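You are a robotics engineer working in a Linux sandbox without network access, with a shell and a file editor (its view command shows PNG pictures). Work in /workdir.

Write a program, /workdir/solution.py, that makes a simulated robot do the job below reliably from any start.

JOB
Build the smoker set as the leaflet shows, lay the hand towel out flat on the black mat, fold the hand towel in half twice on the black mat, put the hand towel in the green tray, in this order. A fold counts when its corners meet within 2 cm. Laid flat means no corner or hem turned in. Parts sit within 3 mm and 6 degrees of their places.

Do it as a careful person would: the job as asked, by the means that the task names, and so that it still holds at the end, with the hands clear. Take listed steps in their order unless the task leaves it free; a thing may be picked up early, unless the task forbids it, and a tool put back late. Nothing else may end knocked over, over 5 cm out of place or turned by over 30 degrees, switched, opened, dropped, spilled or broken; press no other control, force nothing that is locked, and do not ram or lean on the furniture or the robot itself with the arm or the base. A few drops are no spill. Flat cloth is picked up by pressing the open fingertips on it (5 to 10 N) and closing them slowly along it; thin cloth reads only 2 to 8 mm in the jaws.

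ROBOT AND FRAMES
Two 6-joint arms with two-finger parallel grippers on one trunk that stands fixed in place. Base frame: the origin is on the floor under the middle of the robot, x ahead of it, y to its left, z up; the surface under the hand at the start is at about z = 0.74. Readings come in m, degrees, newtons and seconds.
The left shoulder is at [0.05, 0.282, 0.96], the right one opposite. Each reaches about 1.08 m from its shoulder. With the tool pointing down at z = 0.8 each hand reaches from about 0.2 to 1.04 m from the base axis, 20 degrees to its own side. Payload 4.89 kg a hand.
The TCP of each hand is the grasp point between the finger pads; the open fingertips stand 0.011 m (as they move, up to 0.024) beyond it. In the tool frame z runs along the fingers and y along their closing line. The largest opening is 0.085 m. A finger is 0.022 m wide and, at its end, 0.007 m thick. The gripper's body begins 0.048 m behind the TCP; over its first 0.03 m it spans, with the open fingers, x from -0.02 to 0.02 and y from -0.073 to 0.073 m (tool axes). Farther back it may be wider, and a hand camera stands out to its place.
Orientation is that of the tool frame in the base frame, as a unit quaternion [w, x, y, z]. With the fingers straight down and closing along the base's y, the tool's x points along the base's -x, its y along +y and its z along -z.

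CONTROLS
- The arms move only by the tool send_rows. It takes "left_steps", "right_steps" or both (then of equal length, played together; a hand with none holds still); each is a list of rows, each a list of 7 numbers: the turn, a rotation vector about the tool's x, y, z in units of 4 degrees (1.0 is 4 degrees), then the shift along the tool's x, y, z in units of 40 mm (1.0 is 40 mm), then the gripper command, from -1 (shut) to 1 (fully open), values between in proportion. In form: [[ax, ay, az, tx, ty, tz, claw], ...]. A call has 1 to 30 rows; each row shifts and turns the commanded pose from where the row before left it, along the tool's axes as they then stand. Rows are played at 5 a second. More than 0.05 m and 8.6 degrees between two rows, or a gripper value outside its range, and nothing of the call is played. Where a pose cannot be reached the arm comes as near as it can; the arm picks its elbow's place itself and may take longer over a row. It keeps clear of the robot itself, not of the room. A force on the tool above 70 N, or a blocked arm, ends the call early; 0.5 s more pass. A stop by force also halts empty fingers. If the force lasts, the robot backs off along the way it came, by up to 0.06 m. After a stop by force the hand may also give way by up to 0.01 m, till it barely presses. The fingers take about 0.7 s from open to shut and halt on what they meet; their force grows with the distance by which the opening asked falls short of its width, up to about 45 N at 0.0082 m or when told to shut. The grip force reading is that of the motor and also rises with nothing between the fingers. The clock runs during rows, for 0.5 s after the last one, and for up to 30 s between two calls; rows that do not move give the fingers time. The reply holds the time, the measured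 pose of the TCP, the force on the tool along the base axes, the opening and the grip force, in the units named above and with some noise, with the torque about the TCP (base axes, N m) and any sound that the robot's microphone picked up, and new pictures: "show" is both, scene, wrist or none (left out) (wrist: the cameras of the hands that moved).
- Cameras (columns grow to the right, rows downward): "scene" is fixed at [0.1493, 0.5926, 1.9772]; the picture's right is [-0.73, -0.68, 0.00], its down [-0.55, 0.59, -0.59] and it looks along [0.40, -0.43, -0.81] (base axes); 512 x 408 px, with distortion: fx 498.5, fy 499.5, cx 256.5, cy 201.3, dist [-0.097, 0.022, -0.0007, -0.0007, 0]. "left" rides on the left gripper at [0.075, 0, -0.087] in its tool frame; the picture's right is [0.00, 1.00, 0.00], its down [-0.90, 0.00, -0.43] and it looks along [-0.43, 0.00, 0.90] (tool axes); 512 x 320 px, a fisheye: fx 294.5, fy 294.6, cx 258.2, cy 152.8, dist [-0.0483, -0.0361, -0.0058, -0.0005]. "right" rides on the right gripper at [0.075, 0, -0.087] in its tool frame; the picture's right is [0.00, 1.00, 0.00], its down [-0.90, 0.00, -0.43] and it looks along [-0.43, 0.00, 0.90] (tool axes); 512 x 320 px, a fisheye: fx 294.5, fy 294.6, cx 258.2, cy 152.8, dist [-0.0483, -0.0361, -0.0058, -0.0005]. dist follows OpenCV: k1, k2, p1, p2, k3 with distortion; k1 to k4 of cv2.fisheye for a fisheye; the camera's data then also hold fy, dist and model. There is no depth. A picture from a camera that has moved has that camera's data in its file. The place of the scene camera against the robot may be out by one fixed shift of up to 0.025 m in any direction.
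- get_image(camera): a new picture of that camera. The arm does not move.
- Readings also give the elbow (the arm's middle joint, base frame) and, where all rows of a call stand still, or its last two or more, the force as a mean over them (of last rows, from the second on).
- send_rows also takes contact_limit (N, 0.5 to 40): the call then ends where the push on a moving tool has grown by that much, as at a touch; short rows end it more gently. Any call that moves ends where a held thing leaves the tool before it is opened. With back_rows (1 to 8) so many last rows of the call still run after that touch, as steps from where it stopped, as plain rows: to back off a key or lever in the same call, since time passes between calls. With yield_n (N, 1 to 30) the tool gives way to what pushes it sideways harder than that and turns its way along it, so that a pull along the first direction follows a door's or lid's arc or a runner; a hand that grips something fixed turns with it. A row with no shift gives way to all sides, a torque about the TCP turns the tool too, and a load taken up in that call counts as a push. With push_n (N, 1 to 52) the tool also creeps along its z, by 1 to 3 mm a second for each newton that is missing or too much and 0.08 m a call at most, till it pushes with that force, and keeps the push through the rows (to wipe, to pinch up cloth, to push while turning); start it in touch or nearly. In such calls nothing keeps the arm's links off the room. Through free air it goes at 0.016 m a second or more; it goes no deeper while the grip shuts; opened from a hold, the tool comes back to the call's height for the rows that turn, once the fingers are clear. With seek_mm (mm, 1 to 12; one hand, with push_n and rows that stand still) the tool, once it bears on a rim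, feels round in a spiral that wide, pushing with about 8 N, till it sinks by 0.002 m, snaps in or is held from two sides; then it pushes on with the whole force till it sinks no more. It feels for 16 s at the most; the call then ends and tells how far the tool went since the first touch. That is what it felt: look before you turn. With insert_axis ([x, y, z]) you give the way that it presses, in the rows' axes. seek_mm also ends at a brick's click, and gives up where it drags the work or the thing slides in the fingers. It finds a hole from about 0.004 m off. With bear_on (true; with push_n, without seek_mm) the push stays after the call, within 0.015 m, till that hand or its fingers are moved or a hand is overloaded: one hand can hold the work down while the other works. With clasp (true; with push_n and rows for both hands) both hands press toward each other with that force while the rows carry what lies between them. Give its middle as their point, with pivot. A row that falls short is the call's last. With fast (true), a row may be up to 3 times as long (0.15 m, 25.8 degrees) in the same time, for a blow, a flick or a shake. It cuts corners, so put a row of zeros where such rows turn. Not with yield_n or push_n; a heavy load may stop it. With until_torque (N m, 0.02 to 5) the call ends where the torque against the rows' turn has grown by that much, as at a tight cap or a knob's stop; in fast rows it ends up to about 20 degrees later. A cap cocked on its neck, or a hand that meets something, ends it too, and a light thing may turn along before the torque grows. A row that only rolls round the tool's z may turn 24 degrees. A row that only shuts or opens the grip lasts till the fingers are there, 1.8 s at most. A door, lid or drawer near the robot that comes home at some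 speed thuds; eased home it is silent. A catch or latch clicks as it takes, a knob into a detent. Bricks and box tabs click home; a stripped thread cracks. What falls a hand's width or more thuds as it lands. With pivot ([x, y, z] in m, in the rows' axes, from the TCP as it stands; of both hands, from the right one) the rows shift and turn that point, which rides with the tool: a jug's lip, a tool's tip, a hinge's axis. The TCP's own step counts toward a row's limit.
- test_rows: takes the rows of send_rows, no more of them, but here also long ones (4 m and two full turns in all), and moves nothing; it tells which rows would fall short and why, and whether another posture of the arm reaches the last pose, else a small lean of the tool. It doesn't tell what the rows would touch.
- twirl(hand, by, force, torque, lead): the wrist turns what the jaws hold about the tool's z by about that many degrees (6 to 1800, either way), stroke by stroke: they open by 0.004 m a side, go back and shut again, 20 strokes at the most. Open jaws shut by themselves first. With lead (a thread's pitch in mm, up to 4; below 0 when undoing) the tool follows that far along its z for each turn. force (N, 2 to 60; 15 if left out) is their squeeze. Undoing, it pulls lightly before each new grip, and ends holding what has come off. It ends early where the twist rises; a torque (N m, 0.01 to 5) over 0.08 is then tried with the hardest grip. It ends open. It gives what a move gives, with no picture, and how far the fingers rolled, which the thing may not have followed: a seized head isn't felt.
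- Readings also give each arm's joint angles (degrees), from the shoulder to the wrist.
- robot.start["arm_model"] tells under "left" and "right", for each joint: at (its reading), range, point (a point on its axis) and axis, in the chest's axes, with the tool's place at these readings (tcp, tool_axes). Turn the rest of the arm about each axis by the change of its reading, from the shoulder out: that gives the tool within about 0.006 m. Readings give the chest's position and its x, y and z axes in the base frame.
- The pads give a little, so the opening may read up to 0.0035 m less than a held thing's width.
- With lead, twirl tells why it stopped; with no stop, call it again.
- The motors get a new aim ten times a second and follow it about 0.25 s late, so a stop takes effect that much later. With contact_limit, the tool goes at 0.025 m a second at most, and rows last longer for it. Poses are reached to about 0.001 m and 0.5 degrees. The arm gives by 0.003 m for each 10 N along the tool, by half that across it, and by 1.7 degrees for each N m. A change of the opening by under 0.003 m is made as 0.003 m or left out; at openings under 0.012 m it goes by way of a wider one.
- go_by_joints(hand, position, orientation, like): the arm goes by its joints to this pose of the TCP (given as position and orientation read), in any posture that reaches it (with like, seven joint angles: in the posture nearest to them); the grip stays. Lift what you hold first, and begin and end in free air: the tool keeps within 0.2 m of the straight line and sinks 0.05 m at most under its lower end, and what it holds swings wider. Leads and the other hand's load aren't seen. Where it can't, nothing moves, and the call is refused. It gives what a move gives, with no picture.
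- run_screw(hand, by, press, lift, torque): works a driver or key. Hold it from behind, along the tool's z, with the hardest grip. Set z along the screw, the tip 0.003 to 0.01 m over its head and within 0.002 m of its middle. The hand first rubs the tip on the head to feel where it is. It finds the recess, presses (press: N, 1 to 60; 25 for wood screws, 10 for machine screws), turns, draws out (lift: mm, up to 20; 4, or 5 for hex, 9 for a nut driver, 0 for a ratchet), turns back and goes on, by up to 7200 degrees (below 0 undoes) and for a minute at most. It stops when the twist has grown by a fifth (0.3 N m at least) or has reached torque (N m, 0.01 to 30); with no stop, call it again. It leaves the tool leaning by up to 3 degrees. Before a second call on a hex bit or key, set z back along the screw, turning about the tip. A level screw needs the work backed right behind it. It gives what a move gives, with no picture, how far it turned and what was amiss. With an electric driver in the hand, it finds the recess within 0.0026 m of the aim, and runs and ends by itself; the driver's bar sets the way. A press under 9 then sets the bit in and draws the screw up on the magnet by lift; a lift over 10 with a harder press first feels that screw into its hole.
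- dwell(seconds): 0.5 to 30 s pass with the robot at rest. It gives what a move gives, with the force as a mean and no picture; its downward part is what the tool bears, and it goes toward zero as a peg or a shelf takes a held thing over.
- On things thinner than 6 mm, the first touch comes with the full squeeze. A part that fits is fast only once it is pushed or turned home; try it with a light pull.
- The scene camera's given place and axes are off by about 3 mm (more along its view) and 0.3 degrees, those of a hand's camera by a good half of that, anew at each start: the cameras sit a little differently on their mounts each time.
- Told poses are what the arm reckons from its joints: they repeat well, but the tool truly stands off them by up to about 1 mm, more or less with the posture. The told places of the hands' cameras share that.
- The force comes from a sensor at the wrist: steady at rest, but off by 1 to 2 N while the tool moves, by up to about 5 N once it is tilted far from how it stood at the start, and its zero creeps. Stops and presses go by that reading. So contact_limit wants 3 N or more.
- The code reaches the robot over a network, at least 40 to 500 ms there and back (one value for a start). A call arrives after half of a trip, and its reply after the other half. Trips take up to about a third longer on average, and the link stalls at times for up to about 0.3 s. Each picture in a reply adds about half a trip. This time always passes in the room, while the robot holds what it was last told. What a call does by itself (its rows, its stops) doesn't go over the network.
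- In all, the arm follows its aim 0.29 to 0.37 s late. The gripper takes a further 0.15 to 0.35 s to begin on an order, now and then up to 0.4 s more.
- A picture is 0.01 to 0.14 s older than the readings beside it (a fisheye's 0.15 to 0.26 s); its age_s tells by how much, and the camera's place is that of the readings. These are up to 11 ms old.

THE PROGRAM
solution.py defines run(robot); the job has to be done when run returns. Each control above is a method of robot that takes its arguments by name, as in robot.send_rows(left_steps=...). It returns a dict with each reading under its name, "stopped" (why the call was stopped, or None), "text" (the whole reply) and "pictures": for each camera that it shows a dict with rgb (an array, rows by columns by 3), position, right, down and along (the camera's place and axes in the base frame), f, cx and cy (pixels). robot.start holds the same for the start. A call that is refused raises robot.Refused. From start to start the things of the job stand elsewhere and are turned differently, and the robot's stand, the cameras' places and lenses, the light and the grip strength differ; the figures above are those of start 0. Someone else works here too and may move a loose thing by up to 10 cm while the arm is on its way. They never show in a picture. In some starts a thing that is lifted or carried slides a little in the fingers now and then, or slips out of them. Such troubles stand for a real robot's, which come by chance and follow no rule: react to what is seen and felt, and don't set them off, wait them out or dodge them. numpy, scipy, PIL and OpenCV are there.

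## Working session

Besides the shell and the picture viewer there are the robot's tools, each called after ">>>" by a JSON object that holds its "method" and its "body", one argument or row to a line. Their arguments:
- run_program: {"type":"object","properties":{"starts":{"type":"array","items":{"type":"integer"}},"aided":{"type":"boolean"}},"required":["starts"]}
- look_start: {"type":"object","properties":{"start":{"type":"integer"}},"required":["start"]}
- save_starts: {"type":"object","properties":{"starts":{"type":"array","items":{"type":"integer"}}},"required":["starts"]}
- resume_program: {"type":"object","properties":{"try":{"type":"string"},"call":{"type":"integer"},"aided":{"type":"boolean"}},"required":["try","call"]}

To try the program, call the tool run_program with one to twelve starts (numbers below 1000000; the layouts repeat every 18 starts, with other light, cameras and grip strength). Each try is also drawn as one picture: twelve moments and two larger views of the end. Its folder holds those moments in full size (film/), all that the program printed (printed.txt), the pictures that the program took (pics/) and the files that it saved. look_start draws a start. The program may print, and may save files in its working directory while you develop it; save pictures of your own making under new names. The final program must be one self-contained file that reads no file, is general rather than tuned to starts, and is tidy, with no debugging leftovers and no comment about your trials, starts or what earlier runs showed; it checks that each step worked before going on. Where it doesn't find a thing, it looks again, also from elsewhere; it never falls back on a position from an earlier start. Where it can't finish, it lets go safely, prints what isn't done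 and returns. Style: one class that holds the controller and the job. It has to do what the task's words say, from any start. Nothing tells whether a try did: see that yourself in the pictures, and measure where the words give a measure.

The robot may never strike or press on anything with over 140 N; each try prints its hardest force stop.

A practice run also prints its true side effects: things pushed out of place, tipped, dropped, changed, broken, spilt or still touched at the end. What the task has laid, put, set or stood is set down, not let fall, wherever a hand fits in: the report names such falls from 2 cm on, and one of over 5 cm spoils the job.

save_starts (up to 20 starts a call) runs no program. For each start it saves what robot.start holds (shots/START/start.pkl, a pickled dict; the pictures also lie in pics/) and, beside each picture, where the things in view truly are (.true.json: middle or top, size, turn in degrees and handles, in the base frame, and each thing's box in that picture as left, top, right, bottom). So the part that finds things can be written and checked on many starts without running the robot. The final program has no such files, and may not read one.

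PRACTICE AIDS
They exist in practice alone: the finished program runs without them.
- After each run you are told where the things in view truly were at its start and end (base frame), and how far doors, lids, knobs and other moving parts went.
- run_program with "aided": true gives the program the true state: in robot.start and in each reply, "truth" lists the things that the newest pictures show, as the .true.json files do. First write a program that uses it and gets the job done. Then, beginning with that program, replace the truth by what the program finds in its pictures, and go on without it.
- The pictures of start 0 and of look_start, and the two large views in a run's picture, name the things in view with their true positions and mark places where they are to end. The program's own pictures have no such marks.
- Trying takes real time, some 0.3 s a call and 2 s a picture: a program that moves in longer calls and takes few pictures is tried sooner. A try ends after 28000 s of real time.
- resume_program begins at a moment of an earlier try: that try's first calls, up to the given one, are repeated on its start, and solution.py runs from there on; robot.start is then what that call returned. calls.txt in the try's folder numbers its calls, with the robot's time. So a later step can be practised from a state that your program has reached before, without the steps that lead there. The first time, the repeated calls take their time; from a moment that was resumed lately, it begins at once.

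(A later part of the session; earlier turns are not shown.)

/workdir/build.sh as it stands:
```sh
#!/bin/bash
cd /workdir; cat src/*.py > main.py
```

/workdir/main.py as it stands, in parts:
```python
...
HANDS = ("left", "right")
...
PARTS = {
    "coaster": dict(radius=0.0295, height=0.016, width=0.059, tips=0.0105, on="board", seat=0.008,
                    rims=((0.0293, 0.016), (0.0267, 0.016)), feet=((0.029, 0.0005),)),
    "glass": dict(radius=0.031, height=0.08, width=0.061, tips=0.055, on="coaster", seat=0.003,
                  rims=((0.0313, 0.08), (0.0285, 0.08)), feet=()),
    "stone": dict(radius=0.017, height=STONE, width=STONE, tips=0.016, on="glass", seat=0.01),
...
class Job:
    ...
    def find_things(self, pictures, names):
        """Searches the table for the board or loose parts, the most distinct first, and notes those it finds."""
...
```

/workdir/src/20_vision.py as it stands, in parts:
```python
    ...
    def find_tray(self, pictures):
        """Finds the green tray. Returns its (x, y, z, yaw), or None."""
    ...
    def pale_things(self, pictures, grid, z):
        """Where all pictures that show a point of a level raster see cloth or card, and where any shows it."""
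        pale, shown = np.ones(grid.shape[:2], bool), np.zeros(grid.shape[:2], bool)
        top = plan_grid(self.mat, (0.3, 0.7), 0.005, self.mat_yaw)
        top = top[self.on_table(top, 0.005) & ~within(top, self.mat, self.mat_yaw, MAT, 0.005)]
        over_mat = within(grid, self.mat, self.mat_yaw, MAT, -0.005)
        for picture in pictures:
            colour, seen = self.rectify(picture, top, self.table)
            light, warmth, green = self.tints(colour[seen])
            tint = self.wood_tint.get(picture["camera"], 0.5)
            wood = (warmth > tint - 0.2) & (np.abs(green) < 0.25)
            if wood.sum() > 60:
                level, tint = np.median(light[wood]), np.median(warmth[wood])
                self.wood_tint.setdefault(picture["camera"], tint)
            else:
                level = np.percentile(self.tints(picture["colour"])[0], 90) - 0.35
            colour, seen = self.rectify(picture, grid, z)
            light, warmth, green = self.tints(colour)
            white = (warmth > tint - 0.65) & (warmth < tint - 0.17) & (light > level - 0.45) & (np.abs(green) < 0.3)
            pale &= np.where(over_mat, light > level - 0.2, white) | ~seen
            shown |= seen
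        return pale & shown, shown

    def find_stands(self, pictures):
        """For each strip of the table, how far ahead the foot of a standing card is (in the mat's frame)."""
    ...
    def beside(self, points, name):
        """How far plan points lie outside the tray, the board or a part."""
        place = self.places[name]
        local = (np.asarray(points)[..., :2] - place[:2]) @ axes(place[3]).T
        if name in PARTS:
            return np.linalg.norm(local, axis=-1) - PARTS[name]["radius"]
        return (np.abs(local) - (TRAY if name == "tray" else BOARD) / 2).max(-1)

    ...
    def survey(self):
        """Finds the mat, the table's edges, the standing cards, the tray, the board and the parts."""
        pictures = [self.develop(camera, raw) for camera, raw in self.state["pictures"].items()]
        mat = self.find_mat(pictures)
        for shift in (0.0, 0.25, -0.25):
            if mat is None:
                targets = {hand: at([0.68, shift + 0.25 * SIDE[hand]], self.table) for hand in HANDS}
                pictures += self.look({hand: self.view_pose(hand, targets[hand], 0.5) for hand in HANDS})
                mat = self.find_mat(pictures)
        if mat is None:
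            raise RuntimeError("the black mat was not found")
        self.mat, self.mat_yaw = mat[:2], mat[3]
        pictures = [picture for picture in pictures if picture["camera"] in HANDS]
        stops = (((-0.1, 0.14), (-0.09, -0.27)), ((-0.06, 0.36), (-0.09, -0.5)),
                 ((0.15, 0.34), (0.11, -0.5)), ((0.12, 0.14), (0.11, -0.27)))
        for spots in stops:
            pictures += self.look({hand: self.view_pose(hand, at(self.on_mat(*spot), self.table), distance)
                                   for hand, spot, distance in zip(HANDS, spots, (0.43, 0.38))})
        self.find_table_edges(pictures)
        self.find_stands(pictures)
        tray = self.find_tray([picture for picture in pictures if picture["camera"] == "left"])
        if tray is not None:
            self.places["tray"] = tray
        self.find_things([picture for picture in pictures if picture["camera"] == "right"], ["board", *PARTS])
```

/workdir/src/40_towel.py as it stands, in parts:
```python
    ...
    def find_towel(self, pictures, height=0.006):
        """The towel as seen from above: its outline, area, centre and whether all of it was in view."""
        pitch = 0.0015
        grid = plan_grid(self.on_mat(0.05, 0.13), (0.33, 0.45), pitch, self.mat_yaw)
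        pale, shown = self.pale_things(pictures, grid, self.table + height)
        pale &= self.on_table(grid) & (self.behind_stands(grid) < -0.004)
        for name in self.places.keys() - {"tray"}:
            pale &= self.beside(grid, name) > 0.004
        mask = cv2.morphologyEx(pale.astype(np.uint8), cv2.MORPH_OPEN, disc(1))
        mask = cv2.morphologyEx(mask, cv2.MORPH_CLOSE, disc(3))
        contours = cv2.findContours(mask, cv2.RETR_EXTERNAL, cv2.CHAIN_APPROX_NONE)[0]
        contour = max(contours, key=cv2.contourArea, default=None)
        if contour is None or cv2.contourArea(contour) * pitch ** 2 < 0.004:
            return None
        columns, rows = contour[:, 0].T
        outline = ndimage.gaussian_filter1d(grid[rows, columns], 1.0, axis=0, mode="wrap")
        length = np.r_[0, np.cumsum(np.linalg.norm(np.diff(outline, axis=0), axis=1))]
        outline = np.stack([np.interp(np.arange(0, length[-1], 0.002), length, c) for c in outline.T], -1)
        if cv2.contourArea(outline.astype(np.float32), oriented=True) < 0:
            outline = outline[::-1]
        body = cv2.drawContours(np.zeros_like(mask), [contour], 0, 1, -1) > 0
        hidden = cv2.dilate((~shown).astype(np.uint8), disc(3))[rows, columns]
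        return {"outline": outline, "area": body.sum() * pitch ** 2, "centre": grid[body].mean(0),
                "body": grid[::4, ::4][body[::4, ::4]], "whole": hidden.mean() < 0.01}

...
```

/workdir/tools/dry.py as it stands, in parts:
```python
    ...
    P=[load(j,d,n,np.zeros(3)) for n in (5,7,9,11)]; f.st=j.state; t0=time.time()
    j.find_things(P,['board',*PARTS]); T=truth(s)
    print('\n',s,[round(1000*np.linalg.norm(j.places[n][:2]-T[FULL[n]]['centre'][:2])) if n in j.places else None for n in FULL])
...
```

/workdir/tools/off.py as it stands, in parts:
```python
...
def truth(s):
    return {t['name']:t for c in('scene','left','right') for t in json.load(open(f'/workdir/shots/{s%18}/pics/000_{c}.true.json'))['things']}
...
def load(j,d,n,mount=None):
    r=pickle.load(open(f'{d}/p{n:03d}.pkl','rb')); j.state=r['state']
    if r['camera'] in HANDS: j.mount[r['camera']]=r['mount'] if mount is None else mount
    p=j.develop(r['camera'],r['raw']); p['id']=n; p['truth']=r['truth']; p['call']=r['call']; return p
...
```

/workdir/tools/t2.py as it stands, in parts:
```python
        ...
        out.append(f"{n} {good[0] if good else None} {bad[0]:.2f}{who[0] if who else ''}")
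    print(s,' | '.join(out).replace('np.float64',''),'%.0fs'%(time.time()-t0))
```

```bash
cd /workdir && python3 - <<'EOF'
v=open('src/20_vision.py').read()
v=v.replace('''            shown |= seen
        return pale & shown, shown''','''            shown |= seen
        for name in self.places.keys() - {"tray"}:
            pale &= self.beside(grid, name) > 0.006
        return pale & shown, shown''')
v=v.replace('''        self.find_stands(pictures)
        tray = self.find_tray([picture for picture in pictures if picture["camera"] == "left"])
        if tray is not None:
            self.places["tray"] = tray
        self.find_things([picture for picture in pictures if picture["camera"] == "right"], ["board", *PARTS])''','''        left, right = ([picture for picture in pictures if picture["camera"] == hand] for hand in HANDS)
        self.find_things(right, ["board"])
        self.find_stands(pictures)
        self.find_things(right, PARTS)
        tray = self.find_tray(left)
        if tray is not None:
            self.places["tray"] = tray''')
open('src/20_vision.py','w').write(v)
t=open('src/40_towel.py').read()
t=t.replace('''        for name in self.places.keys() - {"tray"}:
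            pale &= self.beside(grid, name) > 0.004
''','')
open('src/40_towel.py','w').write(t)
d=open('tools/dry.py').read()
d=d.replace("j.find_things(P,['board',*PARTS]); T=truth(s)","A=[load(j,d,n,np.zeros(3)) for n in range(2,12)]; j.stands=None; j.find_things(P,['board']); j.find_stands(A); j.find_things(P,PARTS); T=truth(s); print('\\n',np.round(j.stands[1][100:300:8],2))")
open('tools/dry.py','w').write(d)
EOF
./build.sh; cd tools && python3 dry.py 2>&1 | sed 's/np.float64//g' | cut -c1-600
```

```text
 [0.15 9.   9.   9.   9.   9.   9.   9.   9.   9.   0.18 0.18 0.18 0.18
 0.18 0.18 0.18 0.18 0.18 0.18 0.18 0.18 0.18 0.18 0.37]

 0 [2, 2, 2, 2, 2, 1, 4, 3, 2]
-60 0.12 | 20 0.12 | 100 0.12 | coaster [(10, 0), (0, 0)] glass [(0, 0), (0, 0)] stone [(-9, 0), (-9, 0)] stone [(-9, 0), (-9, 0)] top [(-10, 0), (0, 0)] basket [(10, 0), (0, 0)] lid [(10, 0), (0, 0)] tin [(-30, 0), (60, 0)] dish [(-20, 0), (-80, 0)] sim 215 cpu 5

 [0.15 9.   9.   9.   9.   9.   9.   9.   9.   9.   0.18 0.18 0.18 0.17
 0.17 0.17 0.17 0.17 0.17 0.17 0.17 0.17 0.17 0.17 0.36]

 1 [4, 2, 3, 3, 3, 3, 3, 3, 3]
-60 0.12 | 20 0.12 | 100 0.12 | coaster [(10, 0), (0, 0)] glass [(-30, 0), (0, 0)] stone [(77, 0), (0, 0)] stone [(77, 0), (0, 0)] top [(-10, 0), (0, 0)] basket [(10, 0), (0, 0)] lid [(10, 0), (0, 0)] tin [(-10, 0), (70, 0)] dish [(-30, 0), (-70, 0)] sim 216 cpu 4

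 [0.2  9.   9.   9.   9.   9.   9.   9.   9.   9.   0.18 0.17 0.17 0.17
 0.17 0.17 0.17 0.17 0.17 0.17 0.17 0.17 0.18 0.18 0.37]

 2 [4, 4, 3, 3, 4, 5, 3, 4, 3]
-60 0.12 | 20 0.12 | 100 0.12 | coaster [(-80, 0), (0, 0)] glass [(0, 0), (0, 0)] stone [(12, 0), (1, 0)] stone [(12, 0), (1, 0)] top [(-10, 0), (0, 0)] basket [(10, 0), (0, 0)] lid [(10, 0), (0, 0)] tin [(-30, 0), (80, 0)] dish [(-20, 0), (-70, 0)] sim 220 cpu 4

 [0.15 9.   9.   9.   9.   9.   9.   9.   9.   9.   0.18 0.18 0.18 0.18
 0.18 0.18 0.18 0.18 0.18 0.18 0.18 0.18 0.18 0.18 0.37]

 3 [2, 1, 1, 1, 1, 3, 1, 2, 1]
-60 0.12 | 20 0.12 | 100 0.12 | coaster [(-20, 0), (0, 0)] glass [(0, 0), (0, 0)] stone [(92, 0), (0, 0)] stone [(92, 0), (0, 0)] top [(0, 0), (0, 0)] basket [(10, 0), (0, 0)] lid [(-30, 0), (0, 0)] tin [(20, 0), (70, 0)] dish [(-10, 0), (-70, 0)] sim 216 cpu 5

 [0.15 9.   9.   9.   9.   9.   9.   9.   9.   9.   0.18 0.17 0.17 0.17
 0.17 0.17 0.17 0.17 0.17 0.17 0.17 0.17 0.17 0.17 0.37]

 5 [1, 1, 3, 3, 2, 3, 1, 0, 3]
-60 0.12 | 20 0.12 | 100 0.12 | coaster [(-20, 0), (0, 0)] glass [(0, 0), (0, 0)] stone [(-33, 0), (-4, 0)] stone [(-33, 0), (-4, 0)] top [(0, 0), (0, 0)] basket [(10, 0), (0, 0)] lid [(10, 0), (0, 0)] tin [(-10, 6), (160, 6)] dish [(-30, 0), (10, 0)] sim 224 cpu 5

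 [0.15 9.   9.   9.   9.   9.   9.   9.   9.   0.5  0.17 0.17 0.17 0.17
 0.17 0.17 0.17 0.17 0.17 0.17 0.17 0.17 0.17 0.18 0.37]

 6 [5, 4, 5, 5, 4, 3, 7, 7, 4]
-60 0.12 | 20 0.12 | 100 0.12 | coaster [(-20, 0), (0, 0)] glass [(-10, 0), (0, 0)] stone [(25, 0), (2, 0)] stone [(25, 0), (2, 0)] top [(-10, 0), (0, 0)] basket [(10, 0), (0, 0)] lid [(10, 0), (0, 0)] tin [(-30, 0), (80, 0)] dish [(-20, 0), (-70, 0)] sim 214 cpu 5

 [0.14 9.   9.   9.   9.   9.   9.   9.   9.   9.   0.17 0.17 0.17 0.17
 0.17 0.17 0.17 0.17 0.17 0.17 0.17 0.17 0.17 0.18 0.37]

 7 [3, 2, 3, 1, 3, 3, 3, 1, 3]
-60 0.12 | 20 0.12 | 100 0.12 | coaster [(60, 0), (0, 0)] glass [(-10, 0), (0, 0)] stone [(5, 0), (0, 0)] stone [(5, 0), (0, 0)] top [(-20, 0), (0, 0)] basket [(10, 0), (0, 0)] lid [(10, 0), (0, 0)] tin [(0, 0), (70, 0)] dish [(-10, 0), (-70, 0)] sim 211 cpu 5

 [0.15 9.   9.   9.   9.   9.   9.   9.   9.   9.   0.17 0.17 0.17 0.17
 0.17 0.17 0.17 0.17 0.17 0.17 0.17 0.17 0.17 0.18 0.37]

 9 [2, 1, 2, 2, 2, 2, 1, 2, 2]
-60 0.12 | 20 0.12 | 100 0.12 | coaster [(-60, 0), (0, 0)] glass [(-10, 0), (0, 0)] stone [(-55, 0), (0, 0)] stone [(-55, 0), (0, 0)] top [(0, 0), (0, 0)] basket [(10, 0), (0, 0)] lid [(0, 0), (0, 0)] tin [(-20, 0), (70, 0)] dish [(-20, 0), (-70, 0)] sim 216 cpu 5

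 [0.15 9.   9.   9.   9.   9.   9.   9.   9.   9.   0.18 0.18 0.18 0.17
 0.17 0.17 0.17 0.17 0.17 0.17 0.17 0.17 0.17 0.18 0.37]

 10 [3, 1, 1, 1, 2, 1, 1, 1, 1]
-60 0.12 | 20 0.12 | 100 0.12 | coaster [(-20, 0), (-10, 0)] glass [(-30, 0), (-10, 0)] stone [(-90, 0), (-9, 0)] stone [(-90, 0), (-9, 0)] top [(-10, 0), (-10, 0)] basket [(10, 0), (-10, 0)] lid [(-30, 0), (-10, 0)] tin [(0, 0), (-170, 0)] dish [(-20, 0), (-20, 0)] sim 221 cpu 5

 [0.15 9.   9.   9.   9.   9.   9.   9.   9.   9.   0.18 0.18 0.18 0.17
 0.17 0.17 0.17 0.17 0.17 0.17 0.17 0.17 0.17 0.18 0.37]

 12 [3, 1, 2, 3, 2, 2, 2, 2, 2]
-60 0.12 | 20 0.12 | 100 0.12 | coaster [(-20, 0), (0, 0)] glass [(0, 0), (0, 0)] stone [(-33, 0), (21, 0)] stone [(-33, 0), (21, 0)] top [(-10, 0), (0, 0)] basket [(10, 0), (0, 0)] lid [(0, 0), (0, 0)] tin [(-30, 0), (0, 0)] dish [(-20, 6), (-150, 6)] sim 223 cpu 5

 [0.15 9.   9.   9.   9.   9.   9.   9.   9.   9.   0.18 0.18 0.18 0.18
 0.18 0.18 0.18 0.17 0.17 0.17 0.17 0.17 0.17 0.18 0.37]

 14 [3, 2, 3, 1, 3, 2, 2, 2, 2]
-60 0.12 | 20 0.12 | 100 0.12 | coaster [(0, 0), (-10, 0)] glass [(-20, 0), (-10, 0)] stone [(16, 0), (0, 0)] stone [(16, 0), (0, 0)] top [(-10, 0), (-10, 0)] basket [(10, -6), (-10, -6)] lid [(-20, 0), (-10, 0)] tin [(-10, 0), (70, 0)] dish [(0, 0), (-70, 0)] sim 211 cpu 5

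 [0.15 9.   9.   9.   9.   9.   9.   9.   9.   9.   0.18 0.18 0.18 0.18
 0.18 0.18 0.18 0.18 0.18 0.18 0.18 0.18 0.18 0.18 0.37]

 16 [3, 2, 3, 3, 3, 3, 3, 3, 3]
-60 0.12 | 20 0.12 | 100 0.12 | coaster [(60, 0), (20, 0)] glass [(30, 0), (20, 0)] stone [(55, 0), (57, 0)] stone [(55, 0), (57, 0)] top [(30, 0), (20, 0)] basket [(40, 0), (20, 0)] lid [(50, 0), (20, 0)] tin [(20, 0), (40, 0)] dish [(20, 0), (-90, 0)] sim 220 cpu 5
```

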